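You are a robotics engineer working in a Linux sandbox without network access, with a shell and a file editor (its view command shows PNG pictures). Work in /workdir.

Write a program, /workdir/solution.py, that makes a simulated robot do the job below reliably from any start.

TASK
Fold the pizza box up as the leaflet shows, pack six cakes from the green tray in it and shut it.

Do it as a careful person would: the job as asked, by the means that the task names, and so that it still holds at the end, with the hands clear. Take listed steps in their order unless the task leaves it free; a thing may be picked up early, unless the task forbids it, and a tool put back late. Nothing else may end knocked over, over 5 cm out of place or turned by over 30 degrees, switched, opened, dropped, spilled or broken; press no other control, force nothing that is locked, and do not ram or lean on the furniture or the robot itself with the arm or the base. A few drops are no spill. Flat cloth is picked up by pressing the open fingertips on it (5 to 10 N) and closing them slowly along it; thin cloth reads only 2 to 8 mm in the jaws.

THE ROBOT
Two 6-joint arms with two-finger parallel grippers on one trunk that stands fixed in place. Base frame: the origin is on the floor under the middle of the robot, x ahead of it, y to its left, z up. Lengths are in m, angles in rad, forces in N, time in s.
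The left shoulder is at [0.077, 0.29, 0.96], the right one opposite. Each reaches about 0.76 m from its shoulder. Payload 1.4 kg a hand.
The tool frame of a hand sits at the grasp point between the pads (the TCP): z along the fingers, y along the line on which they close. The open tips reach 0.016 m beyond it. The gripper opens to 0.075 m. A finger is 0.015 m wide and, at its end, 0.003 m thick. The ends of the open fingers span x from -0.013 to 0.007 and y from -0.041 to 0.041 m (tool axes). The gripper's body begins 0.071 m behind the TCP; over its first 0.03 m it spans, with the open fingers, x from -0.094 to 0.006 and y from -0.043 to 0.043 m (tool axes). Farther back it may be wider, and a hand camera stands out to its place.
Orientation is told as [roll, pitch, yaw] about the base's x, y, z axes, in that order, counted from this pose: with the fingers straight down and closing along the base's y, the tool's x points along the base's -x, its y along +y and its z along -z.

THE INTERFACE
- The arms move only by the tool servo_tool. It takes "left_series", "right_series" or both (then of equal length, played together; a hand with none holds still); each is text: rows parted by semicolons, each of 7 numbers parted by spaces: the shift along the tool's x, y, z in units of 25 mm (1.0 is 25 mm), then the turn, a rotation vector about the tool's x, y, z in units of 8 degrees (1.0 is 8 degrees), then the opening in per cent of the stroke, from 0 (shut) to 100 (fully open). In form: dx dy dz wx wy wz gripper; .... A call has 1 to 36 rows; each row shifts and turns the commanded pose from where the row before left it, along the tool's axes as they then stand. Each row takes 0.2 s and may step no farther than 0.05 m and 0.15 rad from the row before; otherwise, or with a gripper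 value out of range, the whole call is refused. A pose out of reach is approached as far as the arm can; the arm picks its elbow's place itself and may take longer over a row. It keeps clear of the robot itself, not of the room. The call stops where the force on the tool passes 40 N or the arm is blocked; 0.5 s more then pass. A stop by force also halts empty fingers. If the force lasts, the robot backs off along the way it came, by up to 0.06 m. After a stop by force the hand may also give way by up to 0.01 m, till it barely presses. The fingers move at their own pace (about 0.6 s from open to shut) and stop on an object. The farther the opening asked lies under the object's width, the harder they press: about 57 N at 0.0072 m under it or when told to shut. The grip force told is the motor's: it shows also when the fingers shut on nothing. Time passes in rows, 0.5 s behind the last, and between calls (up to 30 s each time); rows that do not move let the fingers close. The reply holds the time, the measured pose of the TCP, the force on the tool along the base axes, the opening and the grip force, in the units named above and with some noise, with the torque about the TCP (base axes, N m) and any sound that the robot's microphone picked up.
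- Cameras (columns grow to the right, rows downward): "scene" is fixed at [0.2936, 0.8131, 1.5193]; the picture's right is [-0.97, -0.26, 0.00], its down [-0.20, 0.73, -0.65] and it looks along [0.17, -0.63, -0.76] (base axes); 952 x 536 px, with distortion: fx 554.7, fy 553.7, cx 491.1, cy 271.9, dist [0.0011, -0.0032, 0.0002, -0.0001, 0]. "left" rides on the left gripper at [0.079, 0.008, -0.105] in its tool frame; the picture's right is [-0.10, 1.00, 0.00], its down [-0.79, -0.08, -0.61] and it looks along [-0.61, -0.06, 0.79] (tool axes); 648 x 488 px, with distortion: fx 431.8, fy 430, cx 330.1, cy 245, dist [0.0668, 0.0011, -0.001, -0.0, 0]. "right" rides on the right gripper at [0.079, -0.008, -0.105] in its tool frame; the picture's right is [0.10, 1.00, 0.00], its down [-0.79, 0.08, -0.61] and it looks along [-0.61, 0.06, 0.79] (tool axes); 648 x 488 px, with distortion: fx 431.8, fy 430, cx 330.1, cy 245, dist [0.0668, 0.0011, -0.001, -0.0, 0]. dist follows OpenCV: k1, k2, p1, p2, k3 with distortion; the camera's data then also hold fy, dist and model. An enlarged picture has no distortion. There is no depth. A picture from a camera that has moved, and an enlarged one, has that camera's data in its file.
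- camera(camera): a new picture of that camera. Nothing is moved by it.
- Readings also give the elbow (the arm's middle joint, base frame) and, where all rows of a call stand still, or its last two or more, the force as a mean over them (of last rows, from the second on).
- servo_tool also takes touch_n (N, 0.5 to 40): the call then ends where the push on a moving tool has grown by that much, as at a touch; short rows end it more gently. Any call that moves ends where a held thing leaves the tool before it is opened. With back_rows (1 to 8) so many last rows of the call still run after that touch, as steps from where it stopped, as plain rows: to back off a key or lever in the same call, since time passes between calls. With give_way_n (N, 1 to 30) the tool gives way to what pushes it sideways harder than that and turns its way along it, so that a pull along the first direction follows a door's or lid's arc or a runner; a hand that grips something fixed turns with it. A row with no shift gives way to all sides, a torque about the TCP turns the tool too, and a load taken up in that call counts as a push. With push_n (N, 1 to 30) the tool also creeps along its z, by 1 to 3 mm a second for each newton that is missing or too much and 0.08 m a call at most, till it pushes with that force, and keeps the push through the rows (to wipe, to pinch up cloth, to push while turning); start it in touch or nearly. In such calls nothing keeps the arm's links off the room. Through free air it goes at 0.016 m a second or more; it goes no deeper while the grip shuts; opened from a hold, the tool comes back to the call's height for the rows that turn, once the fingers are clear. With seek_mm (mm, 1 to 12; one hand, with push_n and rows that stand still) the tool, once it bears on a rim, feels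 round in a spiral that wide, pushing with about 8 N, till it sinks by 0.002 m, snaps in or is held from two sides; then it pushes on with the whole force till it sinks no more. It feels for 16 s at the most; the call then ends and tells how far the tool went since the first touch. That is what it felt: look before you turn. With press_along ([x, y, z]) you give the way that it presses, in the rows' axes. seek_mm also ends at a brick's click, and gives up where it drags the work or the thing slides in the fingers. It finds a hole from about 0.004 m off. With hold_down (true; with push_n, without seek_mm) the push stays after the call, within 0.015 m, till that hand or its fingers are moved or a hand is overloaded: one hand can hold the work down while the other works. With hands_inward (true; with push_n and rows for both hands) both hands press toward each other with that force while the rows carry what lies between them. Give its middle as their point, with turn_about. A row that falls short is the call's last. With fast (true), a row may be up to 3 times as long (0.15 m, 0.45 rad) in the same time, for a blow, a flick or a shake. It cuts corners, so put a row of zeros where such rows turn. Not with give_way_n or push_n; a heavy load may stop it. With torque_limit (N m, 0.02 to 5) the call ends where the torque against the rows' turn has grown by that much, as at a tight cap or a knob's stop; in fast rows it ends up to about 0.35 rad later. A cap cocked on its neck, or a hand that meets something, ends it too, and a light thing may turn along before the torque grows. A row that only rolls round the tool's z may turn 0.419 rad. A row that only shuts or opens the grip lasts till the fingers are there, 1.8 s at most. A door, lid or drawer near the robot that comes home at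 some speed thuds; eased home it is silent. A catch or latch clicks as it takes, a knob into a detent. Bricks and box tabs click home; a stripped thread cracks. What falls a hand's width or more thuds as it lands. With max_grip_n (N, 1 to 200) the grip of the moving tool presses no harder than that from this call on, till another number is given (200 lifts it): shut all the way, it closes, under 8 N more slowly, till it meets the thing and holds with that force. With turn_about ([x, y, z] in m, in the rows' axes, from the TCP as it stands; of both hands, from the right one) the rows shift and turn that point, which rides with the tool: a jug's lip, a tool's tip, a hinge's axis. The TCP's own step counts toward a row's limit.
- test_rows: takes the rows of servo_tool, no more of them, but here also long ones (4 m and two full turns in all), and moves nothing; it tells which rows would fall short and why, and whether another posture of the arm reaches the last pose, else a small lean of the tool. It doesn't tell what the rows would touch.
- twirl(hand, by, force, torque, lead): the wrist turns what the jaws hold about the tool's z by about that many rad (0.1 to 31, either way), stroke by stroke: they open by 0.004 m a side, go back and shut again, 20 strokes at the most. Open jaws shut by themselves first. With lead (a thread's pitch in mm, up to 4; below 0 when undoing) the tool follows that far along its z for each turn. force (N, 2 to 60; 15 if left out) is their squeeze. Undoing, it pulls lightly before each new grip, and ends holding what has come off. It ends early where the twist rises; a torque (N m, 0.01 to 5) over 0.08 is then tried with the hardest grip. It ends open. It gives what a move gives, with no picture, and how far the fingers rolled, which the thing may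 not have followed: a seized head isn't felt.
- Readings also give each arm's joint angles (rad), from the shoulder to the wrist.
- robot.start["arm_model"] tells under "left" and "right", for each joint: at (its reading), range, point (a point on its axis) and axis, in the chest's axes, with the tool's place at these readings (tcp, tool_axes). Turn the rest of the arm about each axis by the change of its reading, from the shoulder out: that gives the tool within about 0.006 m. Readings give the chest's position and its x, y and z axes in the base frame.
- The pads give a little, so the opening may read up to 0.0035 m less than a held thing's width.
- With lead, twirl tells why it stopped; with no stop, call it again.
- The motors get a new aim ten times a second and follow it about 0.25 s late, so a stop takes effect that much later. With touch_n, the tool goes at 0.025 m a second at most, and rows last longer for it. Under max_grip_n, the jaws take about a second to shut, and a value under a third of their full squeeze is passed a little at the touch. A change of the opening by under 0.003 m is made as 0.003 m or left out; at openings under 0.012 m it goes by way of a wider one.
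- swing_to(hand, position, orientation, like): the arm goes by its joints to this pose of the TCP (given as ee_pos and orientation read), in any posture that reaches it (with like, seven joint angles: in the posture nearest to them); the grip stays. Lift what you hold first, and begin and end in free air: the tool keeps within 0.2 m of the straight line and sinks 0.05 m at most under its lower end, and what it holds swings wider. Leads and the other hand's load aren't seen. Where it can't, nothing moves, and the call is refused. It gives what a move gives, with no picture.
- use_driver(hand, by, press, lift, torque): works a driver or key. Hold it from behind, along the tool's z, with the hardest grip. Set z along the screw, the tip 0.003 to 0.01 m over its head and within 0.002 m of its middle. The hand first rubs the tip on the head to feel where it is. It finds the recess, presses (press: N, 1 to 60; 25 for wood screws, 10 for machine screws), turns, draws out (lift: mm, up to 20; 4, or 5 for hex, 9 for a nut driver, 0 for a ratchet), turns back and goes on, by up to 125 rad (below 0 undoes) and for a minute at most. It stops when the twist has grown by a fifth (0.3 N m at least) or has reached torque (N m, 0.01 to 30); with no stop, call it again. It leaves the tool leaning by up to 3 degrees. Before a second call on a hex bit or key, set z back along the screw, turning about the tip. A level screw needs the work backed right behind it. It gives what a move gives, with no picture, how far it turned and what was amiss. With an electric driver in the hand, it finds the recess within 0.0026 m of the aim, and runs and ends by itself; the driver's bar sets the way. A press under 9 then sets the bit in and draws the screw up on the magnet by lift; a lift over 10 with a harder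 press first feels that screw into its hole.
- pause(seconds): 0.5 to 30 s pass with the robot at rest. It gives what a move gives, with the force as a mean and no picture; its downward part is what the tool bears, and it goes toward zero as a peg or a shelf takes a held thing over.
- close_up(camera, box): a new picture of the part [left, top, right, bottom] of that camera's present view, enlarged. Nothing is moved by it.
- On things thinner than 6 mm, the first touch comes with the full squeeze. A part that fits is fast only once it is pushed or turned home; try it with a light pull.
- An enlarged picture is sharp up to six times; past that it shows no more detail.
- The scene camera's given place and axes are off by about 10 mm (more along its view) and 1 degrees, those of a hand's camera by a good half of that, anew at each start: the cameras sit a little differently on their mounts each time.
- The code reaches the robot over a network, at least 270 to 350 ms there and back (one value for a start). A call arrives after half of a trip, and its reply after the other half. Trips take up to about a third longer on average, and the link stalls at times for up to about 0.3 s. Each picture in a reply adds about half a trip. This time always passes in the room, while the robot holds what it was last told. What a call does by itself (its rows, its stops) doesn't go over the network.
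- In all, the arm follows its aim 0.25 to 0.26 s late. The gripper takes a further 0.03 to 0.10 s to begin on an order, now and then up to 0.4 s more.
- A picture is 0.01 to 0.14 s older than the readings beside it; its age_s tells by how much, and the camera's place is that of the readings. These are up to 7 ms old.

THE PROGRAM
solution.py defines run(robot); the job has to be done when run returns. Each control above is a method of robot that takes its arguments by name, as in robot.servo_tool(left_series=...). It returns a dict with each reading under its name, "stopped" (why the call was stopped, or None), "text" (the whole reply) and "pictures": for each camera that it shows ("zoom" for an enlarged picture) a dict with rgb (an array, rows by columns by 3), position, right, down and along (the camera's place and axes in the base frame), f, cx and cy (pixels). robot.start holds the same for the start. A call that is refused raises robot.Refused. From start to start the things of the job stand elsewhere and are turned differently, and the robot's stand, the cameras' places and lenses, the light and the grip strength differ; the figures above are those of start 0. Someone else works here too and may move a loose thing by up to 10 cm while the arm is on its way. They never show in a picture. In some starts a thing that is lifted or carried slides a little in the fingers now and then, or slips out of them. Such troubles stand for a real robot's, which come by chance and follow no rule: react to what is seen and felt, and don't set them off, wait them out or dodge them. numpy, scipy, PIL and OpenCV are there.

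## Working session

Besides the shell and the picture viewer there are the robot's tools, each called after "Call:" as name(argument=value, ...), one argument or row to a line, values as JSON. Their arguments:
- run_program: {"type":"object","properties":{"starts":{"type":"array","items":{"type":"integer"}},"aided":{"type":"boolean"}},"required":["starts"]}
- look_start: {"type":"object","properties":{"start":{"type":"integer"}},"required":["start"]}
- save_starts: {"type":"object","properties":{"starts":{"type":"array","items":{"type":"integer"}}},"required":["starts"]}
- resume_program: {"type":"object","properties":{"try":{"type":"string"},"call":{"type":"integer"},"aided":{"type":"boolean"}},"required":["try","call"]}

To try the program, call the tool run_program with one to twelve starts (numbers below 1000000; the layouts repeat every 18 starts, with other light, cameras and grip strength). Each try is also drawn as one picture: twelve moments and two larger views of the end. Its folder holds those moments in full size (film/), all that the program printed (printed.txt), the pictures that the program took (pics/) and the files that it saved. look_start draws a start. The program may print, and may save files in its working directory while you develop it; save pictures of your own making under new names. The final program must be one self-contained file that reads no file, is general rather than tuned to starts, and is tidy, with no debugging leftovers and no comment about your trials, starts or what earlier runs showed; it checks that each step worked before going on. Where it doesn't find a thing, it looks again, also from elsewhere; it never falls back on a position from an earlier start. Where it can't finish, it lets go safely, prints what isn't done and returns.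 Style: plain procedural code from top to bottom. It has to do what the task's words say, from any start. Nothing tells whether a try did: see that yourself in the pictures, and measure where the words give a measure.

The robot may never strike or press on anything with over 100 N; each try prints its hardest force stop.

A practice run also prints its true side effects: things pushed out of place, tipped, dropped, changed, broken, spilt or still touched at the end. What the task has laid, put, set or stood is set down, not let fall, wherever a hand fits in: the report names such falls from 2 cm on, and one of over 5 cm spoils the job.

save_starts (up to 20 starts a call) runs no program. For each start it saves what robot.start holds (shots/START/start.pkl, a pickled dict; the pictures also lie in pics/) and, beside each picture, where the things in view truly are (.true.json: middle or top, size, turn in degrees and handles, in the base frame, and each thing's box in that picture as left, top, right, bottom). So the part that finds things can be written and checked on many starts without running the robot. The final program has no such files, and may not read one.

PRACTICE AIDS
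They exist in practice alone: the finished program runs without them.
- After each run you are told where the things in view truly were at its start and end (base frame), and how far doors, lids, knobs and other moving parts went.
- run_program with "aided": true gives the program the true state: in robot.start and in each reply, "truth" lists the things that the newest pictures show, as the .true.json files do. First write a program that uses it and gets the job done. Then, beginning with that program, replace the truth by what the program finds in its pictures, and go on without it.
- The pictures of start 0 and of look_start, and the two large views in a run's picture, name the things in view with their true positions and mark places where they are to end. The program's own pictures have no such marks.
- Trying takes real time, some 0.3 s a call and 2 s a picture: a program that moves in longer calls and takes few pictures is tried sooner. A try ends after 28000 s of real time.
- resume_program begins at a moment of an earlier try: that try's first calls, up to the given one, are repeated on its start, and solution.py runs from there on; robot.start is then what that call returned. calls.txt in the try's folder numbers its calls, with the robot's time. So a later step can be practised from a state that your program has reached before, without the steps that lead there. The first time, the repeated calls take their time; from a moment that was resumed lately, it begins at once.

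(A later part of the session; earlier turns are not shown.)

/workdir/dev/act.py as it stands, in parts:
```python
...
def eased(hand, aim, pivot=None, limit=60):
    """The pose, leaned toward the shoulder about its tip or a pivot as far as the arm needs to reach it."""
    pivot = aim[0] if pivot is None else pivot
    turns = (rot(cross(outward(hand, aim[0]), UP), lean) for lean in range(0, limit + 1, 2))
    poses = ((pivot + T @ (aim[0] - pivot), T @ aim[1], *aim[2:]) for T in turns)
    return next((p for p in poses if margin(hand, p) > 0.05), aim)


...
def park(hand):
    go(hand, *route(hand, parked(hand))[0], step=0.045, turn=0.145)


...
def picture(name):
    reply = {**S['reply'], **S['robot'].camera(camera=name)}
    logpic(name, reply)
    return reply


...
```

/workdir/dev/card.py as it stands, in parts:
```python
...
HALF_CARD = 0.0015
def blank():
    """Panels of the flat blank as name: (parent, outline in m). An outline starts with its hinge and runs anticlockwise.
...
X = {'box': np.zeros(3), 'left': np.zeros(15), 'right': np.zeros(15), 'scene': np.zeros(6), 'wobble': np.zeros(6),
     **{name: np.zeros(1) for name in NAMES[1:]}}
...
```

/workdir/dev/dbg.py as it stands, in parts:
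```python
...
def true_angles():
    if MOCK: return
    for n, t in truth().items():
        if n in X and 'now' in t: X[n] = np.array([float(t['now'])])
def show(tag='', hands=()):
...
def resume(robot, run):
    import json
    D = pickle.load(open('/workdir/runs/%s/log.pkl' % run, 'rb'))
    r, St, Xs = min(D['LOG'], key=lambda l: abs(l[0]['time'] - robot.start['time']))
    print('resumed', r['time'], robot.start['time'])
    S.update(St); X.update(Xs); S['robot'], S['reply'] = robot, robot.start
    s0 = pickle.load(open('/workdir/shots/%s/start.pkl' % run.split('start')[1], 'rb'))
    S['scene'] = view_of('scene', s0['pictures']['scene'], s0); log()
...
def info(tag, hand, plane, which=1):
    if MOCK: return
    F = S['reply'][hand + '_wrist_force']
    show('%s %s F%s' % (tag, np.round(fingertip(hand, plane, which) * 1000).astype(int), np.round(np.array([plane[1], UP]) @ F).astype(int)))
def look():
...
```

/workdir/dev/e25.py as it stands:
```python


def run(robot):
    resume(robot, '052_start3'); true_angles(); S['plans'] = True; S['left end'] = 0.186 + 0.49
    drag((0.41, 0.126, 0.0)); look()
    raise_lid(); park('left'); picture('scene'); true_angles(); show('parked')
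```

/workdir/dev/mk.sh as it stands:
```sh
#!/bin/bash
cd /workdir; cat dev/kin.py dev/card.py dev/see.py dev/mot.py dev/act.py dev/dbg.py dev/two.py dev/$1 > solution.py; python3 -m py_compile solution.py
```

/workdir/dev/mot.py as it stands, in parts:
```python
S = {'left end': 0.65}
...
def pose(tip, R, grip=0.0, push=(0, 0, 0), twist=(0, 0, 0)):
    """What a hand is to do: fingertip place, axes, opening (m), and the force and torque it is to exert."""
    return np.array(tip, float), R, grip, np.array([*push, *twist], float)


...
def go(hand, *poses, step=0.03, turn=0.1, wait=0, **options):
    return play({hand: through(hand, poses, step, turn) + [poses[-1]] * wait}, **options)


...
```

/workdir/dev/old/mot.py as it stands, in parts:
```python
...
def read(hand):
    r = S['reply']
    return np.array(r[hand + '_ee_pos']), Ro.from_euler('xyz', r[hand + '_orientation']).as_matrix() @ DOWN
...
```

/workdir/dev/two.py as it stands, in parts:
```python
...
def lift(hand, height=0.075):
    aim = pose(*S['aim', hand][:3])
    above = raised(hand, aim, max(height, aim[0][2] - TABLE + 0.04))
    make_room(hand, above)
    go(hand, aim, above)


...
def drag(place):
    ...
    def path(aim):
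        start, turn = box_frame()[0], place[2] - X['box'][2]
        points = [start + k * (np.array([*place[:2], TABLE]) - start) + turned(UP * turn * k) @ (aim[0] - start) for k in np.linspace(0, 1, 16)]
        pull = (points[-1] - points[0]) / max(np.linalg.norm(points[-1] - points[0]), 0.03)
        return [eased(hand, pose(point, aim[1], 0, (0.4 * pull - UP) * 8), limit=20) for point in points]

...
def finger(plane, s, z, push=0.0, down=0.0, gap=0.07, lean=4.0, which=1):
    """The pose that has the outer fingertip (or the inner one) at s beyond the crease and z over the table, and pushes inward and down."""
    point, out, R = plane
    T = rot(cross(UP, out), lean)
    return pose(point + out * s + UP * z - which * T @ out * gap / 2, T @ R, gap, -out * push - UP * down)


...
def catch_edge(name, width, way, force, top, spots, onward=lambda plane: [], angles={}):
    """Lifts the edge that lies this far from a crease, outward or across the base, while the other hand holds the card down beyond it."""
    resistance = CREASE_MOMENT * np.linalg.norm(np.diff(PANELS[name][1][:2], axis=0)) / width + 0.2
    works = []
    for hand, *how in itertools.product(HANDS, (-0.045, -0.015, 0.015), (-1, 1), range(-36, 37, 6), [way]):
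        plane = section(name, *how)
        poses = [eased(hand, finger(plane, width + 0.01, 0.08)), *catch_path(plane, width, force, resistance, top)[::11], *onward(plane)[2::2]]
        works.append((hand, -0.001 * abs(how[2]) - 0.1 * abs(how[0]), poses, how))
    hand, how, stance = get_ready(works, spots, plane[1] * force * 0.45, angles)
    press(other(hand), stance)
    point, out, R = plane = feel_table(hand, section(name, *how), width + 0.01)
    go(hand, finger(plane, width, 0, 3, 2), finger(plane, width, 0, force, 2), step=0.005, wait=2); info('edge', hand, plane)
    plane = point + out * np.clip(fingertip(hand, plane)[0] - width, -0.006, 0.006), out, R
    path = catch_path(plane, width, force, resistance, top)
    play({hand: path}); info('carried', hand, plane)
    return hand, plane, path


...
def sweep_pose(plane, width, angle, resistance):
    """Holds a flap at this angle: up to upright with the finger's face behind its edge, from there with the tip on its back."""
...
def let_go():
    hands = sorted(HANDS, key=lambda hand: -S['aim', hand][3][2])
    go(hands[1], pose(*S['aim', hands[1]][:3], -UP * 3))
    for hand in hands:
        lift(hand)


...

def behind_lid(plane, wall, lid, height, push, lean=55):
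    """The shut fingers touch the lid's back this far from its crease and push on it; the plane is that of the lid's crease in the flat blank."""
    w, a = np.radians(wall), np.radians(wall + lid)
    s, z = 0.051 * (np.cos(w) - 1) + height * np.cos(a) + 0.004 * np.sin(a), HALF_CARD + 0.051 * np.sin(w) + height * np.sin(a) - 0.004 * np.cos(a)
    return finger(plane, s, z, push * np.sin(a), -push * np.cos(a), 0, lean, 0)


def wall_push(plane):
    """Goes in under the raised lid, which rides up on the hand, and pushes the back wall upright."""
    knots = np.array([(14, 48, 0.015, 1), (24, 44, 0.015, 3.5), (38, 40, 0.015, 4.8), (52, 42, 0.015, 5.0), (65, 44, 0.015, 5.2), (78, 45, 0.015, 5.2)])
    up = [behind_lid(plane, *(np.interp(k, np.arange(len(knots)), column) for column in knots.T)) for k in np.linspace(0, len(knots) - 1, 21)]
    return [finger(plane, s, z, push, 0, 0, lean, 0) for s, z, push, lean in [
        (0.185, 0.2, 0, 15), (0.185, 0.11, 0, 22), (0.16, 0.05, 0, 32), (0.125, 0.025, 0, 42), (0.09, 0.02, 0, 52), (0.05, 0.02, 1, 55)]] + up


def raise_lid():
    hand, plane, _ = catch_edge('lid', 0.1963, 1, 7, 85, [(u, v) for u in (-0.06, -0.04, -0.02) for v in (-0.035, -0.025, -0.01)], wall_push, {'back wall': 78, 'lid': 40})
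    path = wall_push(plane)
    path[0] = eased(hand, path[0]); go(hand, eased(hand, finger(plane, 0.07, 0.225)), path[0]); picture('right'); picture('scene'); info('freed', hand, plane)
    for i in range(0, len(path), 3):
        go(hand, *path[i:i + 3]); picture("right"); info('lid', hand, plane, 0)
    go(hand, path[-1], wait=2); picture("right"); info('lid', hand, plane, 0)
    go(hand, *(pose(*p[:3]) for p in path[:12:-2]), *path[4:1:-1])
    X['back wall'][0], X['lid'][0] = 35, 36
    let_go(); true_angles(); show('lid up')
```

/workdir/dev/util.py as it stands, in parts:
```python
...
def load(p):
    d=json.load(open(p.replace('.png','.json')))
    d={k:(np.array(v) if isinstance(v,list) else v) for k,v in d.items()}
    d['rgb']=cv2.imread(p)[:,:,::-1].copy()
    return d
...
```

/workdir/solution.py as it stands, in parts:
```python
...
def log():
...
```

Call:
resume_program(
  try="052_start3",
  call=237,
  aided=true,
)

```text
start 3: the program ran to its end; ended at 680 s after 57 calls; force stops 0; side effects: none; picture: runs/058_start3/film.png
truly, at the start (base frame, m): pizza box middle [0.435, 0.186, 0.741], turned 6.0 degrees; cake middle [0.452, -0.251, 0.758], turned -1.0 degrees; pizza box inside top [0.435, 0.188, 0.743], turned 6.0 degrees; cake middle [0.454, -0.173, 0.758], turned -1.0 degrees; cake middle [0.376, -0.093, 0.758], turned -1.0 degrees; cake middle [0.374, -0.171, 0.758], turned -1.0 degrees; cake middle [0.372, -0.249, 0.758], turned -1.0 degrees; cake middle [0.456, -0.095, 0.758], turned -1.0 degrees; green tray middle [0.414, -0.172, 0.747], turned -1.0 degrees; pizza box left front ear middle [0.32, 0.066, 0.741], turned to -0.0 degrees (shut 90.0, open 0.0); pizza box left side middle [0.308, 0.173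, 0.741], turned to 0.0 degrees (shut 90.0, open 0.0); pizza box front wall middle [0.446, 0.08, 0.741], turned to -0.0 degrees (shut 90.0, open 0.0); pizza box wall top middle [0.449, 0.051, 0.741], turned to -0.0 degrees (shut 90.0, open 0.0); pizza box left back ear middle [0.297, 0.279, 0.741], turned to 0.0 degrees (shut 90.0, open 0.0); pizza box inner wall middle [0.452, 0.023, 0.741], turned to -0.0 degrees (shut 90.0, open 0.0); pizza box back wall middle [0.424, 0.293, 0.741], turned to -0.0 degrees (shut 90.0, open 0.0)
truly, at the end (base frame, m): pizza box middle [0.421, 0.114, 0.742], turned 0.0 degrees; cake middle [0.452, -0.251, 0.758], turned -1.0 degrees; pizza box inside top [0.421, 0.115, 0.743], turned 0.0 degrees; cake middle [0.454, -0.173, 0.758], turned -1.0 degrees; cake middle [0.374, -0.171, 0.758], turned -1.0 degrees; cake middle [0.372, -0.249, 0.758], turned -1.0 degrees; pizza box left side middle [0.319, 0.114, 0.767], turned to 89.1 degrees (shut 90.0, open 0.0); pizza box wall top middle [0.421, 0.035, 0.793], turned to 86.3 degrees (shut 90.0, open 0.0); pizza box left back ear middle [0.348, 0.198, 0.767], turned to 78.0 degrees (shut 90.0, open 0.0); pizza box inner wall middle [0.421, 0.039, 0.768], turned to 92.9 degrees (shut 90.0, open 0.0); pizza box left front ear middle [0.348, 0.036, 0.767], turned to 89.6 degrees (shut 90.0, open 0.0); pizza box front wall middle [0.421, 0.032, 0.767], turned to 89.4 degrees (shut 90.0, open 0.0); pizza box back wall middle [0.422, 0.221, 0.742], turned to -0.0 degrees (shut 90.0, open 0.0); pizza box right back ear middle [0.496, 0.198, 0.767], turned to 76.6 degrees (shut 90.0, open 0.0); pizza box right side middle [0.523, 0.113, 0.767], turned to 89.0 degrees (shut 90.0, open 0.0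); pizza box lid middle [0.422, 0.307, 0.789], turned to 38.4 degrees (shut 90.0, open 0.0)
truly, parts that move: pizza box left front ear turns from 90 (shut) to 0 (open) degrees: -0 at the start, -0 to 89.6 on the way, 89.6 at the end; pizza box left side turns from 90 (shut) to 0 (open) degrees: 0 at the start, 0 to 89.2 on the way, 89.1 at the end; pizza box front wall turns from 90 (shut) to 0 (open) degrees: -0 at the start, -0 to 89.5 on the way, 89.4 at the end; pizza box wall top turns from 90 (shut) to 0 (open) degrees: -0 at the start, -0 to 86.4 on the way, 86.3 at the end; pizza box left back ear turns from 90 (shut) to 0 (open) degrees: 0 at the start, 0 to 78.9 on the way, 78 at the end; pizza box inner wall turns from 90 (shut) to 0 (open) degrees: -0 at the start, -0 to 92.9 on the way, 92.9 at the end; pizza box back wall turns from 90 (shut) to 0 (open) degrees: -0 at the start, -1.6 to 8.6 on the way, -0 at the end; pizza box right back ear turns from 90 (shut) to 0 (open) degrees: 77.6 at the start, 76.6 to 77.6 on the way, 76.6 at the end
resumed 585.8 585.8
plan left [0.0] m0.74 | hold [-50 -20] lean31 m0.29 apart62 card12 F-12
look [-3.6 -5.2 -0.8] [0.46 0.3 ] t=596 box 418,243,10/0 NS=89 NFE=90 WT=86 IW=93 FW=89 NBE=79 FFE=90 FBE=78 FS=89
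dragged t=610 box 420,158,5/0 BW=-2 | [-32  93   1] d[ 2  9 -2] r[ 3  0 -1] F[-1  4 11] g0 | [ -75 -123    5] d[ 1 -1  2] r[0 0 0] F[2 6 9] g0
look [-3.5 -5.8 -0. ] [0.58 0.35] t=615 box 420,156,5/0 
plan left [-0.015, -1.0, 0.0, 1.0] m0.25 | hold [-40 -25] lean15 m0.33 apart96 card10 F-17
look [-3.7 -6.   0.2] [0.81 0.53] t=624 
table [209   0] F[0 7] t=633 BW=0
edge [195   0] F[7 2] t=636 
carried [ 13 191] F[1 0] t=641 LF=3 L=81 BW=5
freed [205 193] F[0 1] t=644 LF=1 BW=0 L=30
lid [160  45] F[-1  0] t=648 
lid [87 39] F[20 12] t=650 box 422,136,3/0 LF=34 L=29
lid [50 52] F[21 15] t=652 box 420,107,0/0 LF=29 L=34
lid [23 81] F[20 17] t=654 box 420,106,0/0 LF=7 L=49
lid [-21  70] F[1 2] t=656 L=66 LF=-24 BW=3
lid [-24  61] F[3 0] t=658 box 420,107,0/0 BW=5
lid [-32  58] F[3 0] t=660 L=71
lid [-39  59] F[ 4 -1] t=662 L=78 BW=7
lid [-46  55] F[ 4 -1] t=664 L=84 BW=8
lid [-46  55] F[ 4 -2] t=667 
lid up t=676 box 421,114,0/0 BW=-0 L=38
parked t=679
```

```bash
cd /workdir && python3 - <<'EOF'
s=open('dev/two.py').read()
i=s.index("def wall_push(plane):")
s=s[:i]+'''def wall_push(plane):
    """Carries the lid's edge up on the side of the shut fingers, slides down the lid's back and pushes the back wall upright."""
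    knots = np.array([(0, 10, 0.17, 0, 42), (0, 30, 0.167, 1, 45), (6, 44, 0.165, 1.5, 50), (10, 57, 0.16, 1.5, 55), (10, 55, 0.11, 2, 55), (12, 52, 0.06, 3, 55),
                      (15, 50, 0.012, 4, 55), (28, 44, 0.008, 5.5, 55), (45, 40, 0.008, 5.5, 55), (62, 38, 0.008, 5.5, 55), (80, 38, 0.008, 5.5, 55)])
    return [finger(plane, 0.21, z, 0, 0, 0, lean, 0) for z, lean in [(0.13, 20), (0.04, 32)]] + [
        behind_lid(plane, *(np.interp(k, np.arange(len(knots)), column) for column in knots.T)) for k in np.linspace(0, len(knots) - 1, 31)]


def raise_lid():
    hand, plane, _ = catch_edge('lid', 0.1963, 1, 7, 62, [(u, v) for u in (-0.06, -0.04, -0.02) for v in (-0.035, -0.025, -0.01)], wall_push, {'back wall': 80, 'lid': 38})
    path = wall_push(plane)
    go(hand, eased(hand, finger(plane, 0.15, 0.19)), path[0]); picture('right'); picture('scene'); info('freed', hand, plane)
    for i in range(0, len(path), 3):
        go(hand, *path[i:i + 3]); picture("right"); info('lid', hand, plane, 0)
    go(hand, path[-1], wait=2); picture("right"); info('lid', hand, plane, 0)
    go(hand, *(pose(*p[:3]) for p in path[:24:-2]), finger(plane, 0.05, 0.035, 0, 0, 0, 55, 0), finger(plane, 0.11, 0.09, 0, 0, 0, 45, 0), eased(hand, finger(plane, 0.14, 0.18, 0, 0, 0, 20, 0)))
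    X['back wall'][0], X['lid'][0] = 35, 30
    let_go(); true_angles(); show('lid up')
'''
s=s.replace("*onward(plane)[2::2]]","*onward(plane)[1::3]]")
s=s.replace("for k in np.linspace(0, 1, 16)]\n        pull","for k in np.linspace(0, 1.3, 16)]\n        pull")
open('dev/two.py','w').write(s)
EOF
sh dev/mk.sh e25.py && python3 dev/mock.py 3 237 | grep -v '^[-\[]' | head
```

```text
resumed 585.8 585.8
plan left [0.0] m0.74 | hold [-50 -20] lean31 m0.28 apart39 card11 F-12
plan left [-0.015, -1.0, -12.0, 1.0] m0.27 | hold [-40 -25] lean21 m0.29 apart79 card10 F-18
mock: time 671 calls 37 pics 15
```

Call:
resume_program(
  try="052_start3",
  call=237,
  aided=true,
)

```text
start 3: the program ran to its end; ended at 681 s after 61 calls; force stops 0; side effects: none; picture: runs/059_start3/film.png
truly, at the start (base frame, m): pizza box middle [0.435, 0.186, 0.741], turned 6.0 degrees; cake middle [0.452, -0.251, 0.758], turned -1.0 degrees; pizza box inside top [0.435, 0.188, 0.743], turned 6.0 degrees; cake middle [0.454, -0.173, 0.758], turned -1.0 degrees; cake middle [0.376, -0.093, 0.758], turned -1.0 degrees; cake middle [0.374, -0.171, 0.758], turned -1.0 degrees; cake middle [0.372, -0.249, 0.758], turned -1.0 degrees; cake middle [0.456, -0.095, 0.758], turned -1.0 degrees; green tray middle [0.414, -0.172, 0.747], turned -1.0 degrees; pizza box left front ear middle [0.32, 0.066, 0.741], turned to -0.0 degrees (shut 90.0, open 0.0); pizza box left side middle [0.308, 0.173, 0.741], turned to 0.0 degrees (shut 90.0, open 0.0); pizza box front wall middle [0.446, 0.08, 0.741], turned to -0.0 degrees (shut 90.0, open 0.0); pizza box wall top middle [0.449, 0.051, 0.741], turned to -0.0 degrees (shut 90.0, open 0.0); pizza box left back ear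 middle [0.297, 0.279, 0.741], turned to 0.0 degrees (shut 90.0, open 0.0); pizza box inner wall middle [0.452, 0.023, 0.741], turned to -0.0 degrees (shut 90.0, open 0.0); pizza box back wall middle [0.424, 0.293, 0.741], turned to -0.0 degrees (shut 90.0, open 0.0)
truly, at the end (base frame, m): pizza box middle [0.426, 0.113, 0.741], turned 3.0 degrees; cake middle [0.452, -0.251, 0.758], turned -1.0 degrees; pizza box inside top [0.426, 0.115, 0.743], turned 3.0 degrees; cake middle [0.454, -0.173, 0.758], turned -1.0 degrees; cake middle [0.374, -0.171, 0.758], turned -1.0 degrees; cake middle [0.372, -0.249, 0.758], turned -1.0 degrees; cake middle [0.456, -0.095, 0.758], turned -1.0 degrees; pizza box wall top middle [0.43, 0.034, 0.793], turned to 86.3 degrees (shut 90.0, open 0.0); pizza box left front ear middle [0.357, 0.031, 0.767], turned to 89.6 degrees (shut 90.0, open 0.0); pizza box inner wall middle [0.43, 0.038, 0.768], turned to 92.8 degrees (shut 90.0, open 0.0); pizza box left side middle [0.324, 0.108, 0.767], turned to 89.1 degrees (shut 90.0, open 0.0); pizza box front wall middle [0.43, 0.031, 0.767], turned to 89.4 degrees (shut 90.0, open 0.0); pizza box left back ear middle [0.348, 0.193, 0.767], turned to 78.9 degrees (shut 90.0, open 0.0); pizza box right side middle [0.528, 0.118, 0.767], turned to 89.0 degrees (shut 90.0, open 0.0); pizza box back wall middle [0.421, 0.22, 0.743], turned to 2.3 degrees (shut 90.0, open 0.0); pizza box right back ear middle [0.496, 0.201, 0.767], turned to 77.5 degrees (shut 90.0, open 0.0)
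truly, parts that move: pizza box left front ear turns from 90 (shut) to 0 (open) degrees: -0 at the start, -0 to 89.6 on the way, 89.6 at the end; pizza box left side turns from 90 (shut) to 0 (open) degrees: 0 at the start, 0 to 89.2 on the way, 89.1 at the end; pizza box front wall turns from 90 (shut) to 0 (open) degrees: -0 at the start, -0 to 89.4 on the way, 89.4 at the end; pizza box wall top turns from 90 (shut) to 0 (open) degrees: -0 at the start, -0 to 86.4 on the way, 86.3 at the end; pizza box left back ear turns from 90 (shut) to 0 (open) degrees: 0 at the start, 0 to 83.3 on the way, 78.9 at the end; pizza box inner wall turns from 90 (shut) to 0 (open) degrees: -0 at the start, -0 to 92.8 on the way, 92.8 at the end; pizza box back wall turns from 90 (shut) to 0 (open) degrees: -0 at the start, -1.8 to 15.4 on the way, 2.3 at the end; pizza box right back ear turns from 90 (shut) to 0 (open) degrees: 77.6 at the start, 77 to 83.5 on the way, 77.5 at the end
resumed 585.8 585.8
plan left [0.0] m0.74 | hold [-50 -20] lean31 m0.28 apart39 card11 F-12
look [-4.5 -6.2  0.2] [0.62 0.32] t=592 box 418,243,10/0 NS=89 NFE=90 WT=86 IW=93 FW=89 NBE=79 FFE=90 FBE=78 FS=89
dragged t=606 box 426,113,3/0 BW=-2 | [-23  56   1] d[ 0  2 -2] r[ 1  1 -1] F[-2  3 10] g0 | [ -81 -150    5] d[ 2 -2  2] r[-1 -1 -1] F[2 6 8] g0
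look [-5.6 -6.8 -0.5] [0.71 0.2 ] t=611 box 426,112,3/0 
plan left [-0.015, -1.0, -6.0, 1.0] m0.25 | hold [-40 -25] lean15 m0.58 apart105 card9 F-18
look [-3.3 -6.1 -0.2] [0.97 0.59] t=622 
table [209   0] F[0 7] t=632 box 426,113,3/0 BW=0
edge [197   0] F[5 5] t=634 
carried [ 90 171] F[2 0] t=639 box 426,112,3/0 LF=3 L=57 BW=6
freed [231 121] F[ 0 -1] t=642 box 426,113,3/0 LF=1 BW=0 L=15
lid [171  24] F[-1  1] t=645 
lid [145  82] F[ 2 -1] t=647 L=31 BW=2
lid [105 130] F[2 0] t=649 L=43 BW=7
lid [ 63 153] F[ 2 -1] t=652 L=55 BW=11
lid [ 40 114] F[1 0] t=654 L=64 BW=6
lid [22 66] F[ 3 -1] t=656 
lid [ 6 28] F[6 2] t=658 BW=9
lid [ 1 34] F[8 0] t=660 L=71 BW=15
lid [-15  46] F[ 4 -1] t=662 L=104 BW=11
lid [-29  51] F[ 4 -1] t=664 L=117 BW=14
lid [-42  52] F[4 0] t=666 L=126 NBE=83 FBE=84
lid [-42  52] F[4 0] t=668 
lid up t=678 NBE=79 BW=2 FBE=78 L=67
parked t=680
```

```bash
cd /workdir && python3 - <<'EOF'
s=open('dev/two.py').read()
i=s.index("def behind_lid(")
s=s[:i]+'''def behind_wall(plane, wall, force, radius=0.034):
    """The shut fingers touch the back wall's outside and push on it; the plane is that of the lid's crease in the flat blank."""
    w, steep = np.radians(wall), np.radians(max(wall, 40))
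    return finger(plane, radius * np.cos(w) + 0.0045 * np.sin(w) - 0.051, HALF_CARD + radius * np.sin(w) - 0.0045 * np.cos(w),
                  force * np.sin(steep), -force * np.cos(steep), 0, 55, 0)


def wall_push(plane):
    """Carries the lid's edge up on the side of the shut fingers, goes down its back and in under the back wall, and pushes that upright."""
    way = [finger(plane, s, z, push, down, 0, lean, 0) for s, z, push, down, lean in [
        (0.21, 0.13, 0, 0, 20), (0.21, 0.04, 0, 0, 32), (0.168, 0.026, 0, 0, 42), (0.147, 0.081, 0.5, -1, 45), (0.108, 0.129, 1, -1, 50), (0.066, 0.156, 1.3, -0.5, 55),
        (0.05, 0.1, 1, 0, 55), (0.04, 0.05, 1, 0, 55), (0.025, 0.003, 1, 2, 55), (0.005, 0.003, 2, 3, 55), (-0.01, 0.003, 4, 2, 55)]]
    return way + [behind_wall(plane, wall, np.interp(wall, [20, 45], [4.5, 7])) for wall in range(20, 86, 5)]


def raise_lid():
    hand, plane, _ = catch_edge('lid', 0.1963, 1, 7, 62, [(u, v) for u in (-0.06, -0.04, -0.02) for v in (-0.035, -0.025, -0.01)], wall_push, {'back wall': 85, 'lid': 28})
    path = wall_push(plane)
    go(hand, eased(hand, finger(plane, 0.15, 0.19)), *path[:8], step=0.02); picture('right'); info('down', hand, plane, 0)
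    for i in range(8, len(path), 3):
        go(hand, *path[i:i + 3], step=0.008); picture("right"); info('lid', hand, plane, 0)
    go(hand, path[-1], wait=2); picture("right"); info('lid', hand, plane, 0)
    go(hand, *(pose(*p[:3]) for p in path[:15:-2]), finger(plane, 0.05, 0.035, 0, 0, 0, 55, 0), finger(plane, 0.11, 0.09, 0, 0, 0, 45, 0), eased(hand, finger(plane, 0.14, 0.18, 0, 0, 0, 20, 0)))
    X['back wall'][0], X['lid'][0] = 40, 22
    let_go(); true_angles(); show('lid up')
'''
open('dev/two.py','w').write(s)
EOF
grep -n "" runs/059_start3/calls.txt | sed -n 250,266p | cut -c1-60
```

```text
250:250 609.7 s servo_tool
251:251 611.3 s servo_tool
252:252 611.7 s camera
253:253 612.3 s camera
254:254 612.8 s close_up
255:255 617.4 s servo_tool
256:256 622.0 s servo_tool
257:257 622.3 s camera
258:258 622.9 s camera
259:259 623.4 s close_up
260:260 625.0 s servo_tool
261:261 628.1 s servo_tool
262:262 629.5 s servo_tool
263:263 631.6 s servo_tool
264:264 633.9 s servo_tool
265:265 639.4 s servo_tool
266:266 642.1 s servo_tool
```

```bash
cd /workdir && cat > dev/e26.py <<'EOF'


def run(robot):
    resume(robot, '059_start3'); true_angles(); S['plans'] = True; S['left end'] = 0.186 + 0.49
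    look()
    raise_lid(); park('left'); picture('scene'); true_angles(); show('parked')
EOF
sh dev/mk.sh e26.py && python3 dev/mock.py 3 251 | grep -v '^[-\[]' | head
```

```text
resumed 611.3 611.3
plan left [-0.015, -1.0, -12.0, 1.0] m0.27 | hold [-40 -25] lean21 m0.29 apart66 card10 F-18
LOW left 25
LOW left 28
mock: time 670 calls 21 pics 9
```

Call:
resume_program(
  try="059_start3",
  call=251,
  aided=true,
)

```text
start 3: the program crashed; ended at 650 s after 17 calls; force stops 1, the hardest at 40 N; side effects: cake box is still touched; cake box lid is still touched; picture: runs/060_start3/film.png
truly, at the start (base frame, m): pizza box middle [0.435, 0.186, 0.741], turned 6.0 degrees; cake middle [0.452, -0.251, 0.758], turned -1.0 degrees; pizza box inside top [0.435, 0.188, 0.743], turned 6.0 degrees; cake middle [0.454, -0.173, 0.758], turned -1.0 degrees; cake middle [0.376, -0.093, 0.758], turned -1.0 degrees; cake middle [0.374, -0.171, 0.758], turned -1.0 degrees; cake middle [0.372, -0.249, 0.758], turned -1.0 degrees; cake middle [0.456, -0.095, 0.758], turned -1.0 degrees; green tray middle [0.414, -0.172, 0.747], turned -1.0 degrees; pizza box left front ear middle [0.32, 0.066, 0.741], turned to -0.0 degrees (shut 90.0, open 0.0); pizza box left side middle [0.308, 0.173, 0.741], turned to 0.0 degrees (shut 90.0, open 0.0); pizza box front wall middle [0.446, 0.08, 0.741], turned to -0.0 degrees (shut 90.0, open 0.0); pizza box wall top middle [0.449, 0.051, 0.741], turned to -0.0 degrees (shut 90.0, open 0.0); pizza box left back ear middle [0.297, 0.279, 0.741], turned to 0.0 degrees (shut 90.0, open 0.0); pizza box inner wall middle [0.452, 0.023, 0.741], turned to -0.0 degrees (shut 90.0, open 0.0); pizza box back wall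 middle [0.424, 0.293, 0.741], turned to -0.0 degrees (shut 90.0, open 0.0)
truly, at the end (base frame, m): pizza box middle [0.425, 0.107, 0.743], turned 2.0 degrees; cake middle [0.452, -0.251, 0.758], turned -1.0 degrees; cake middle [0.454, -0.173, 0.758], turned -1.0 degrees; cake middle [0.374, -0.171, 0.758], turned -1.0 degrees; cake middle [0.372, -0.249, 0.758], turned -1.0 degrees; pizza box left side middle [0.323, 0.102, 0.769], turned to 89.2 degrees (shut 90.0, open 0.0); pizza box lid middle [0.417, 0.292, 0.806], turned to 41.2 degrees (shut 90.0, open 0.0); pizza box left front ear middle [0.355, 0.025, 0.767], turned to 89.6 degrees (shut 90.0, open 0.0); pizza box back wall middle [0.42, 0.214, 0.748], turned to 3.9 degrees (shut 90.0, open 0.0); pizza box inner wall middle [0.428, 0.032, 0.768], turned to 92.8 degrees (shut 90.0, open 0.0); pizza box front wall middle [0.428, 0.024, 0.767], turned to 89.4 degrees (shut 90.0, open 0.0); pizza box wall top middle [0.428, 0.027, 0.793], turned to 86.4 degrees (shut 90.0, open 0.0); pizza box left lid wing middle [0.3, 0.289, 0.808], turned to 1.1 degrees (shut 90.0, open 0.0); pizza box left back ear middle [0.347, 0.187, 0.771], turned to 78.4 degrees (shut 90.0, open 0.0); pizza box right back ear middle [0.495, 0.194, 0.772], turned to 77.0 degrees (shut 90.0, open 0.0); pizza box lid flap middle [0.414, 0.359, 0.877], turned to 0.6 degrees (shut 90.0, open 0.0)
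truly, parts that move: pizza box left front ear turns from 90 (shut) to 0 (open) degrees: -0 at the start, -0 to 89.6 on the way, 89.6 at the end; pizza box left side turns from 90 (shut) to 0 (open) degrees: 0 at the start, 0 to 89.2 on the way, 89.2 at the end; pizza box front wall turns from 90 (shut) to 0 (open) degrees: -0 at the start, -0 to 89.4 on the way, 89.4 at the end; pizza box wall top turns from 90 (shut) to 0 (open) degrees: -0 at the start, -0 to 86.4 on the way, 86.4 at the end; pizza box left back ear turns from 90 (shut) to 0 (open) degrees: 0 at the start, 0 to 78.9 on the way, 78.4 at the end; pizza box inner wall turns from 90 (shut) to 0 (open) degrees: -0 at the start, -0 to 92.8 on the way, 92.8 at the end; pizza box back wall turns from 90 (shut) to 0 (open) degrees: -0 at the start, -1.8 to 4.6 on the way, 3.9 at the end; pizza box right back ear turns from 90 (shut) to 0 (open) degrees: 77.6 at the start, 77 to 77.6 on the way, 77 at the end
resumed 611.3 611.3
look [-5.2 -6.1 -0.3] [0.67 0.22] t=611 box 426,112,3/0 NFE=90 NS=89 WT=86 IW=93 FW=89 NBE=78 FBE=77
plan left [-0.045, -1.0, -6.0, 1.0] m0.29 | hold [-60 -10] lean33 m0.31 apart50 card15 F-18
look [-4.7 -5.5 -0.2] [0.94 0.19] t=621 FS=89
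table [210   0] F[-1 10] t=631 box 426,113,3/0 
edge [195   0] F[6 5] t=633 
carried [ 91 170] F[2 0] t=639 box 426,112,3/0 LF=3 L=58 BW=4
down [36 48] F[1 0] t=646 box 426,113,3/0 L=51 LF=1
  >> stopped in row 12 (left hand): the force on the tool passed its limit at 40 N (the readings are from after the stop); the commanded pose is now the measured one
Traceback (most recent call last):
  File "solution.py", line 1139, in run
    raise_lid(); park('left'); picture('scene'); true_angles(); show('parked')
    ~~~~~~~~~^^
  File "solution.py", line 1129, in raise_lid
    go(hand, *path[i:i + 3], step=0.008); picture("right"); info('lid', hand, plane, 0)
    ~~^^^^^^^^^^^^^^^^^^^^^^^^^^^^^^^^^^
  File "solution.py", line 456, in go
    return play({hand: through(hand, poses, step, turn) + [poses[-1]] * wait}, **options)
  File "solution.py", line 440, in play
    log()
    ~~~^^
  File "solution.py", line 643, in log
    LOG.append(({k: v for k, v in r.items() if k != 'pictures'}, *state())); dump(); raise SystemError('stopped')
                                                                                     ^^^^^^^^^^^^^^^^^^^^^^^^^^^^
SystemError: stopped
```

```bash
cd /workdir && cat > /tmp/q.py <<'EOF'
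import pickle,numpy as np,sys
G={}; exec(open('/workdir/solution.py').read(),G)
D=pickle.load(open('/workdir/runs/060_start3/log.pkl','rb'))
for r,St,Xs in D['LOG'][-2:]:
    G['X'].update(Xs); G['S'].update(St); G['S']['reply']=r
    o,B=G['box_frame'](); tip,R=G['measured']('left'); a=St['aim','left']
    print(np.round(B.T@(tip-o)*1000),np.round(B.T@(a[0]-o)*1000),np.round(B.T@R[:,2],2),r['left_wrist_force'],r['left_wrist_torque'],r['left_joint angles'])
    b=G['spheres']('left',(tip,R,0)); print(np.round(b[14:25]*1000).astype(int).tolist())
print(r['text'][-900:])
EOF
python3 /tmp/q.py
```

```text
[-44. 167.  49.] [-45. 172.  50.] [ 0.11 -0.83 -0.55] [-1.3, 0.9, 0.0] [-0.07, 0.06, 0.03] [-0.374, 0.775, 0.0, 1.864, 0.775, 0.635, -0.485]
[[368, 346, 867, 21], [367, 373, 828, 21], [428, 354, 871, 21], [427, 381, 831, 21], [393, 388, 866, 32], [388, 417, 885, 34], [264, 366, 855, 24], [310, 377, 860, 10], [431, 444, 878, 36], [396, 431, 928, 36], [405, 434, 963, 36]]
[-41. 153.   5.] [-45. 122.   3.] [ 0.13 -0.8  -0.59] [0.0, 0.2, -1.3] [-0.06, 0.05, 0.03] [-0.321, 0.85, 0.0, 1.932, 0.504, 0.661, -0.33]
[[371, 328, 827, 21], [369, 356, 788, 21], [430, 338, 830, 21], [428, 366, 791, 21], [394, 371, 827, 32], [389, 398, 847, 34], [266, 346, 816, 24], [312, 357, 822, 10], [434, 424, 847, 36], [392, 410, 891, 36], [398, 412, 928, 36]]
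5, 0.03]
left_grip_width: 0.0
left_grip_force: 0.0
left_joint angles: [-0.321, 0.85, 0.0, 1.932, 0.504, 0.661, -0.33]
left_elbow: [0.2672, 0.369, 1.1341]
right_ee_pos: [0.3644, 0.0913, 0.7646]
right_orientation: [0.499, -0.407, 1.192]
right_wrist_force: [0.1, -0.4, 1.5]
right_wrist_torque: [0.05, 0.0, -0.04]
right_grip_width: 0.0
right_grip_force: 41.5
right_joint angles: [0.749, 1.134, 0.0, 1.009, 0.864, 0.949, -0.504]
right_elbow: [0.2499, -0.123, 1.0719]
left joints allow a turn about the tool's z of: [1.745, -2.443]
right joints allow a turn about the tool's z of: [2.618, -1.571]
chest position: [0.0001, 0.0002, 0.9599]
chest axes: [[1.0, -0.0001, 0.0], [0.0001, 1.0, 0.0], [0.0, 0.0, 1.0]]
stops so far: 1, the hardest at 40 N
stopped in row 12 (left hand): the force on the tool passed its limit at 40 N (the readings are from after the stop); the commanded pose is now the measured one
```

View /workdir/runs/060_start3/film.png

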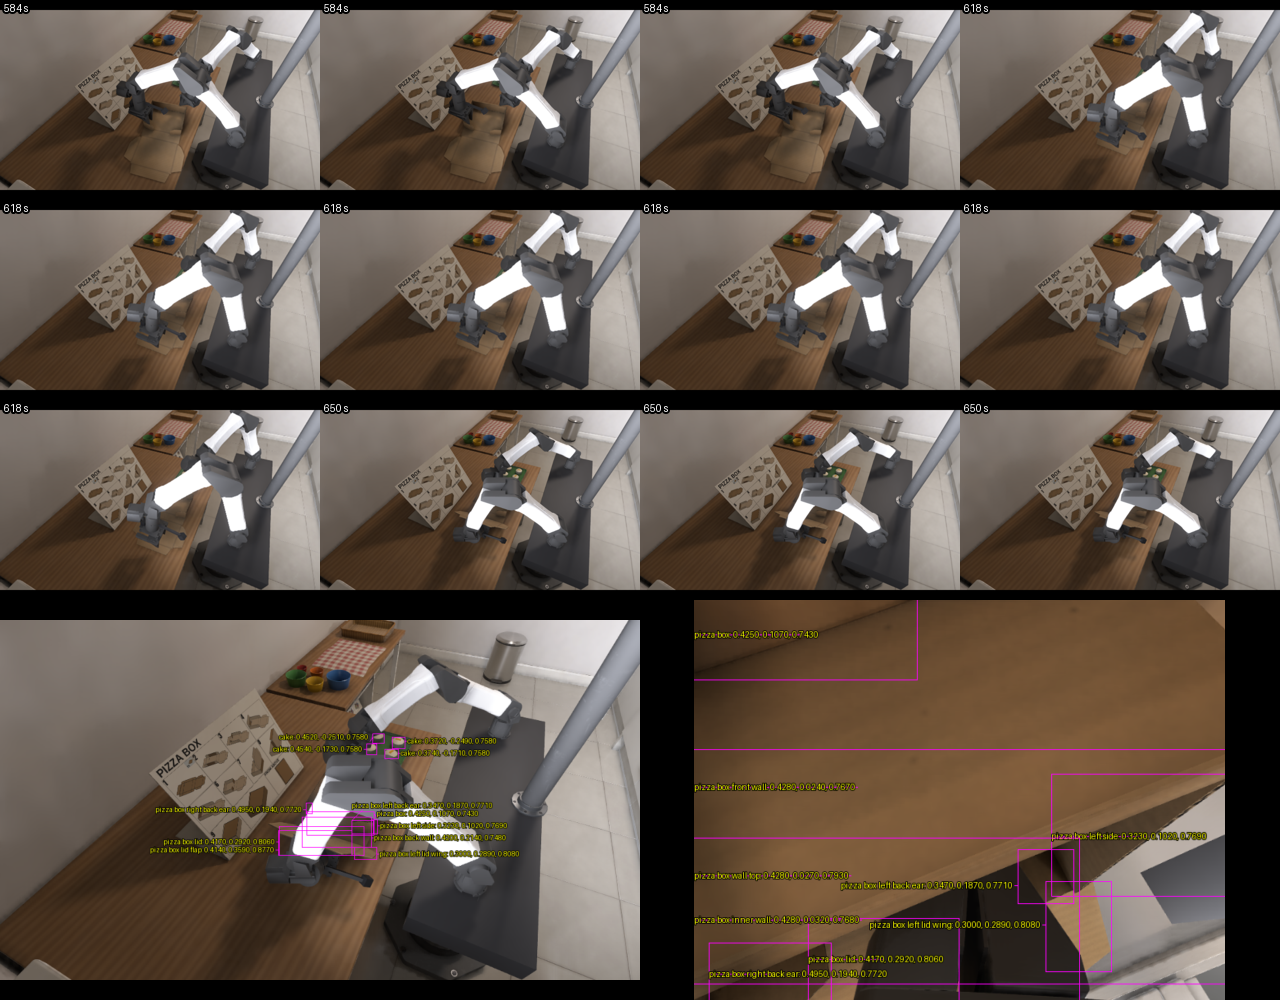

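```bash
cd /workdir && python3 - <<'EOF'
s=open('dev/two.py').read()
i=s.index("def behind_wall(")
open('dev/old_wall.py','w').write(s[i:])
s=s[:i]+'''def holding_lid(plane, wall, lid, gap=0.0, depth=0.065, pull=0.0, push=0.0):
    """Holds the lid by its faces from above, pulls along it and pushes across it; the plane is that of the lid's crease in the flat blank."""
    w, a, radius = np.radians(wall), np.radians(wall + lid), 0.1963 - depth
    return finger(plane, 0.051 * (np.cos(w) - 1) + radius * np.cos(a), HALF_CARD + 0.051 * np.sin(w) + radius * np.sin(a),
                  push * np.sin(a) - pull * np.cos(a), -push * np.cos(a) - pull * np.sin(a), gap, 90 - wall - lid, 0)


def lid_pull(plane):
    """The lid's crease is the weaker one, so the back wall is raised by a pull along the lid."""
    return [holding_lid(plane, 4, lid, 0, 0.065, 0, 1) for lid in (86, 93, 100, 107)] + [
        holding_lid(plane, wall, 112 + wall / 12 - wall, 0, 0.065, np.interp(wall, [10, 30, 70], [2, 3, 6.5]), 1) for wall in range(10, 76, 5)]


def raise_lid():
    width, resistance = 0.1963, 1.0
    hand, plane, _ = catch_edge('lid', width, 1, 7, 62, [(u, v) for u in (-0.06, -0.04, -0.02) for v in (-0.025, -0.01, 0.005)], lid_pull, {'back wall': 75, 'lid': 43})
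    go(hand, eased(hand, finger(plane, 0.13, 0.19)), finger(plane, 0.21, 0.13), finger(plane, 0.21, 0.03)); info('freed', hand, plane)
    go(hand, *(sweep_pose(plane, width, a, resistance) for a in np.linspace(12, 88, 20)), step=0.015); picture('right'); info('swept', hand, plane)
    go(hand, holding_lid(plane, 4, 86, 0.03), step=0.012)
    path = lid_pull(plane)
    go(hand, path[0], wait=3); picture('right'); info('grasped %.1f' % (S['reply'][hand + '_grip_width'] * 1000), hand, plane, 0)
    for i in range(0, len(path), 6):
        go(hand, *path[i:i + 6], wait=1); picture("right"); info('lid', hand, plane, 0)
    X['back wall'][0], X['lid'][0] = 32, 54
    go(hand, holding_lid(plane, 55, 50), holding_lid(plane, 32, 54), step=0.012)
    go(hand, holding_lid(plane, 32, 54, 0.05), wait=2)
    go(hand, eased(hand, holding_lid(plane, 32, 54, 0.05, -0.025)))
    go('right', pose(*S['aim', 'right'][:3])); lift('right'); picture('right'); true_angles(); show('lid up')
'''
s=s.replace("*onward(plane)[1::3]]","*onward(plane)[::-4]]")
open('dev/two.py','w').write(s)
EOF
sh dev/mk.sh e26.py && python3 dev/mock.py 3 251 | grep -v '^[-\[]' | head
```

```text
resumed 611.3 611.3
plan left [-0.015, -1.0, -12.0, 1.0] m0.23 | hold [-20 -10] lean40 m1.09 apart60 card5 F-11
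CARD right 5 2 8
CARD right 5 0 3
CARD right 5 0 6
CARD right 5 0 7
CARD right 5 0 23
CARD right 5 0 10
CARD right 5 0 21
CARD right 5 0 4
```

Call:
resume_program(
  try="059_start3",
  call=251,
  aided=true,
)

```text
start 3: the program ran to its end; ended at 673 s after 34 calls; force stops 0; side effects: none; picture: runs/061_start3/film.png
truly, at the start (base frame, m): pizza box middle [0.435, 0.186, 0.741], turned 6.0 degrees; cake middle [0.452, -0.251, 0.758], turned -1.0 degrees; pizza box inside top [0.435, 0.188, 0.743], turned 6.0 degrees; cake middle [0.454, -0.173, 0.758], turned -1.0 degrees; cake middle [0.376, -0.093, 0.758], turned -1.0 degrees; cake middle [0.374, -0.171, 0.758], turned -1.0 degrees; cake middle [0.372, -0.249, 0.758], turned -1.0 degrees; cake middle [0.456, -0.095, 0.758], turned -1.0 degrees; green tray middle [0.414, -0.172, 0.747], turned -1.0 degrees; pizza box left front ear middle [0.32, 0.066, 0.741], turned to -0.0 degrees (shut 90.0, open 0.0); pizza box left side middle [0.308, 0.173, 0.741], turned to 0.0 degrees (shut 90.0, open 0.0); pizza box front wall middle [0.446, 0.08, 0.741], turned to -0.0 degrees (shut 90.0, open 0.0); pizza box wall top middle [0.449, 0.051, 0.741], turned to -0.0 degrees (shut 90.0, open 0.0); pizza box left back ear middle [0.297, 0.279, 0.741], turned to 0.0 degrees (shut 90.0, open 0.0); pizza box inner wall middle [0.452, 0.023, 0.741], turned to -0.0 degrees (shut 90.0, open 0.0); pizza box back wall middle [0.424, 0.293, 0.741], turned to -0.0 degrees (shut 90.0, open 0.0)
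truly, at the end (base frame, m): pizza box middle [0.429, 0.115, 0.741], turned 2.0 degrees; pizza box inside top [0.429, 0.117, 0.743], turned 2.0 degrees; cake middle [0.454, -0.173, 0.758], turned -1.0 degrees; cake middle [0.374, -0.171, 0.758], turned -1.0 degrees; cake middle [0.372, -0.249, 0.758], turned -1.0 degrees; cake middle [0.456, -0.095, 0.758], turned -1.0 degrees; pizza box wall top middle [0.432, 0.037, 0.793], turned to 80.1 degrees (shut 90.0, open 0.0); pizza box inner wall middle [0.432, 0.041, 0.769], turned to 99.0 degrees (shut 90.0, open 0.0); pizza box left side middle [0.327, 0.112, 0.767], turned to 88.6 degrees (shut 90.0, open 0.0); pizza box front wall middle [0.432, 0.034, 0.767], turned to 89.5 degrees (shut 90.0, open 0.0); pizza box left front ear middle [0.359, 0.035, 0.768], turned to 89.9 degrees (shut 90.0, open 0.0); pizza box left back ear middle [0.353, 0.195, 0.768], turned to 81.8 degrees (shut 90.0, open 0.0); pizza box back wall middle [0.426, 0.22, 0.753], turned to 26.8 degrees (shut 90.0, open 0.0); pizza box right side middle [0.531, 0.119, 0.767], turned to 88.6 degrees (shut 90.0, open 0.0); pizza box right back ear middle [0.5, 0.2, 0.768], turned to 81.8 degrees (shut 90.0, open 0.0); pizza box lid middle [0.424, 0.258, 0.839], turned to 51.2 degrees (shut 90.0, open 0.0)
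truly, parts that move: pizza box left front ear turns from 90 (shut) to 0 (open) degrees: -0 at the start, -0 to 90 on the way, 89.9 at the end; pizza box left side turns from 90 (shut) to 0 (open) degrees: 0 at the start, 0 to 89.2 on the way, 88.6 at the end; pizza box front wall turns from 90 (shut) to 0 (open) degrees: -0 at the start, -0 to 89.5 on the way, 89.5 at the end; pizza box wall top turns from 90 (shut) to 0 (open) degrees: -0 at the start, -0 to 86.4 on the way, 80.1 at the end; pizza box left back ear turns from 90 (shut) to 0 (open) degrees: 0 at the start, 0 to 86.8 on the way, 81.8 at the end; pizza box inner wall turns from 90 (shut) to 0 (open) degrees: -0 at the start, -0 to 99 on the way, 99 at the end; pizza box back wall turns from 90 (shut) to 0 (open) degrees: -0 at the start, -1.2 to 58.2 on the way, 26.8 at the end; pizza box lid turns from 90 (shut) to 0 (open) degrees: 0.9 at the start, -0.1 to 99 on the way, 51.2 at the end
resumed 611.3 611.3
look [-5.7 -6.9 -0.5] [0.7  0.21] t=611 box 426,112,3/0 NFE=90 NS=89 WT=86 IW=93 FW=89 NBE=78 FBE=77
plan left [0.015, -1.0, -18.0, 1.0] m0.23 | hold [-20   5] lean31 m0.31 apart40 card8 F-12
look [-6.3 -5.  -0.8] [1.   0.29] t=620 
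table [209   0] F[-1  9] t=629 box 426,113,3/0 
edge [195   0] F[6 5] t=631 
carried [ 87 172] F[2 1] t=637 LF=3 BW=6 L=58
freed [212  29] F[0 3] t=640 LF=1 L=12 BW=0
swept [  9 179] F[2 0] t=645 L=80 BW=8
grasped 11.5 [  0 128] F[1 1] t=649 L=85 BW=7
lid [-51 125] F[ 4 -3] t=653 L=99 BW=16
lid [-63 140] F[ 6 -7] t=656 box 427,113,3/4 L=94 IW=96 WT=84 BW=21 FBE=79
  >> the right forearm leant on something, up to 21 N
lid [-84 160] F[10 -5] t=658 box 429,114,2/3 L=58 IW=99 WT=80 NBE=87 BW=58 FBE=87
  >> the right forearm leant on something, up to 8 N
lid up t=669 box 429,115,2/0 NBE=82 BW=27 FBE=82 L=51
parked t=672 FS=89
```

```bash
cd /workdir && ls runs/061_start3/film runs/061_start3/pics | tr '\n' ' '; python3 - <<'EOF'
import cv2,glob,numpy as np
F=sorted(glob.glob('/workdir/runs/061_start3/film/*.png'))
ims=[cv2.resize(cv2.imread(f)[40:300,200:560],None,fx=1.7,fy=1.7) for f in F[6:10]]
cv2.imwrite('/tmp/v.png',np.vstack([np.hstack(ims[:2]),np.hstack(ims[2:])]))
EOF
cat > /tmp/q.py <<'EOF'
import pickle,numpy as np,sys
G={}; exec(open('/workdir/solution.py').read(),G)
D=pickle.load(open('/workdir/runs/061_start3/log.pkl','rb'))
for r,St,Xs in D['LOG'][-9:-4]:
    G['X'].update(Xs); G['S'].update(St); G['S']['reply']=r
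    o,B=G['box_frame'](); print(r['time'],r['right_wrist_force'],r['left_wrist_force'])
    bs={}
    for h in G['HANDS']:
        tip,R=G['measured'](h); bs[h]=G['spheres'](h,(tip,R,0)); print('  ',h,np.round(B.T@(tip-o)*1000),np.round(B.T@R[:,2],2),np.round(B.T@R[:,0],2))
    print('   apart',G['apart'](bs['left'],bs['right']), np.round((bs['right'][18:26,:3]-o)@B*1000).astype(int).tolist())
EOF
python3 /tmp/q.py
```

```text
runs/061_start3/film: 00_610s.png 01_610s.png 02_645s.png 03_645s.png 04_645s.png 05_645s.png 06_672s.png 07_672s.png 08_672s.png 09_672s.png 10_673s.png 11_673s.png  runs/061_start3/pics: 304_left.json 304_left.png 305_right.json 305_right.png 306_zoom.json 306_zoom.png 309_left.json 309_left.png 310_right.json 310_right.png 311_zoom.json 311_zoom.png 321_right.json 321_right.png 324_right.json 324_right.png 326_right.json 326_right.png 328_right.json 328_right.png 330_right.json 330_right.png 336_right.json 336_right.png 338_scene.json 338_scene.png 652.8 [-2.5, -5.3, 15.1] [-0.1, 3.7, -2.8]
   left [ 16.  78. 128.] [ 0.33  0.39 -0.86] [-0.94  0.13 -0.3 ]
   right [-23.   3.   1.] [ 0.11  0.5  -0.86] [ 0.9  -0.42 -0.14]
   apart 0.017331972244534956 [[-77, -46, 123], [-81, -64, 153], [41, -99, 101], [-2, -82, 111], [-52, -37, 187], [-93, -83, 197], [-105, -96, 230], [-126, -119, 258]]
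655.6 [-3.6, -6.2, 17.4] [-0.2, 6.2, -6.9]
   left [ 17.  66. 143.] [ 0.32  0.45 -0.83] [-0.95  0.15 -0.28]
   right [-22.   3.   6.] [ 0.11  0.5  -0.86] [ 0.89 -0.42 -0.14]
   apart 0.009536135833508548 [[-76, -46, 128], [-80, -64, 158], [41, -99, 106], [-1, -82, 116], [-52, -37, 192], [-93, -83, 201], [-105, -95, 234], [-126, -119, 262]]
658.4 [-1.6, -2.9, 14.4] [1.4, 10.0, -5.4]
   left [ 20.  44. 163.] [ 0.33  0.49 -0.81] [-0.94  0.16 -0.29]
   right [-20.   4.   5.] [ 0.12  0.51 -0.85] [ 0.9  -0.43 -0.13]
   apart 0.012002699009727301 [[-76, -46, 125], [-80, -64, 155], [42, -99, 104], [0, -82, 115], [-52, -38, 190], [-93, -83, 199], [-105, -96, 231], [-126, -119, 259]]
661.7 [-1.4, -4.4, 12.6] [2.7, -2.2, -1.2]
   left [ 20. 130. 156.] [ 0.34 -0.05 -0.94] [-0.94 -0.01 -0.34]
   right [-20.   4.   1.] [ 0.12  0.51 -0.85] [ 0.9  -0.42 -0.13]
   apart 0.11455290164677573 [[-76, -46, 122], [-80, -64, 152], [42, -99, 100], [0, -81, 111], [-52, -38, 186], [-93, -83, 195], [-105, -96, 227], [-126, -119, 256]]
663.5 [-1.3, -4.2, 13.7] [2.0, -0.2, -0.6]
   left [ 19. 131. 157.] [ 0.34 -0.06 -0.94] [-0.94 -0.   -0.34]
   right [-20.   5.   1.] [ 0.12  0.51 -0.85] [ 0.9  -0.42 -0.13]
   apart 0.11516005577570634 [[-76, -46, 122], [-80, -64, 152], [42, -99, 100], [0, -81, 111], [-52, -37, 186], [-93, -83, 195], [-105, -96, 227], [-126, -119, 256]]
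```

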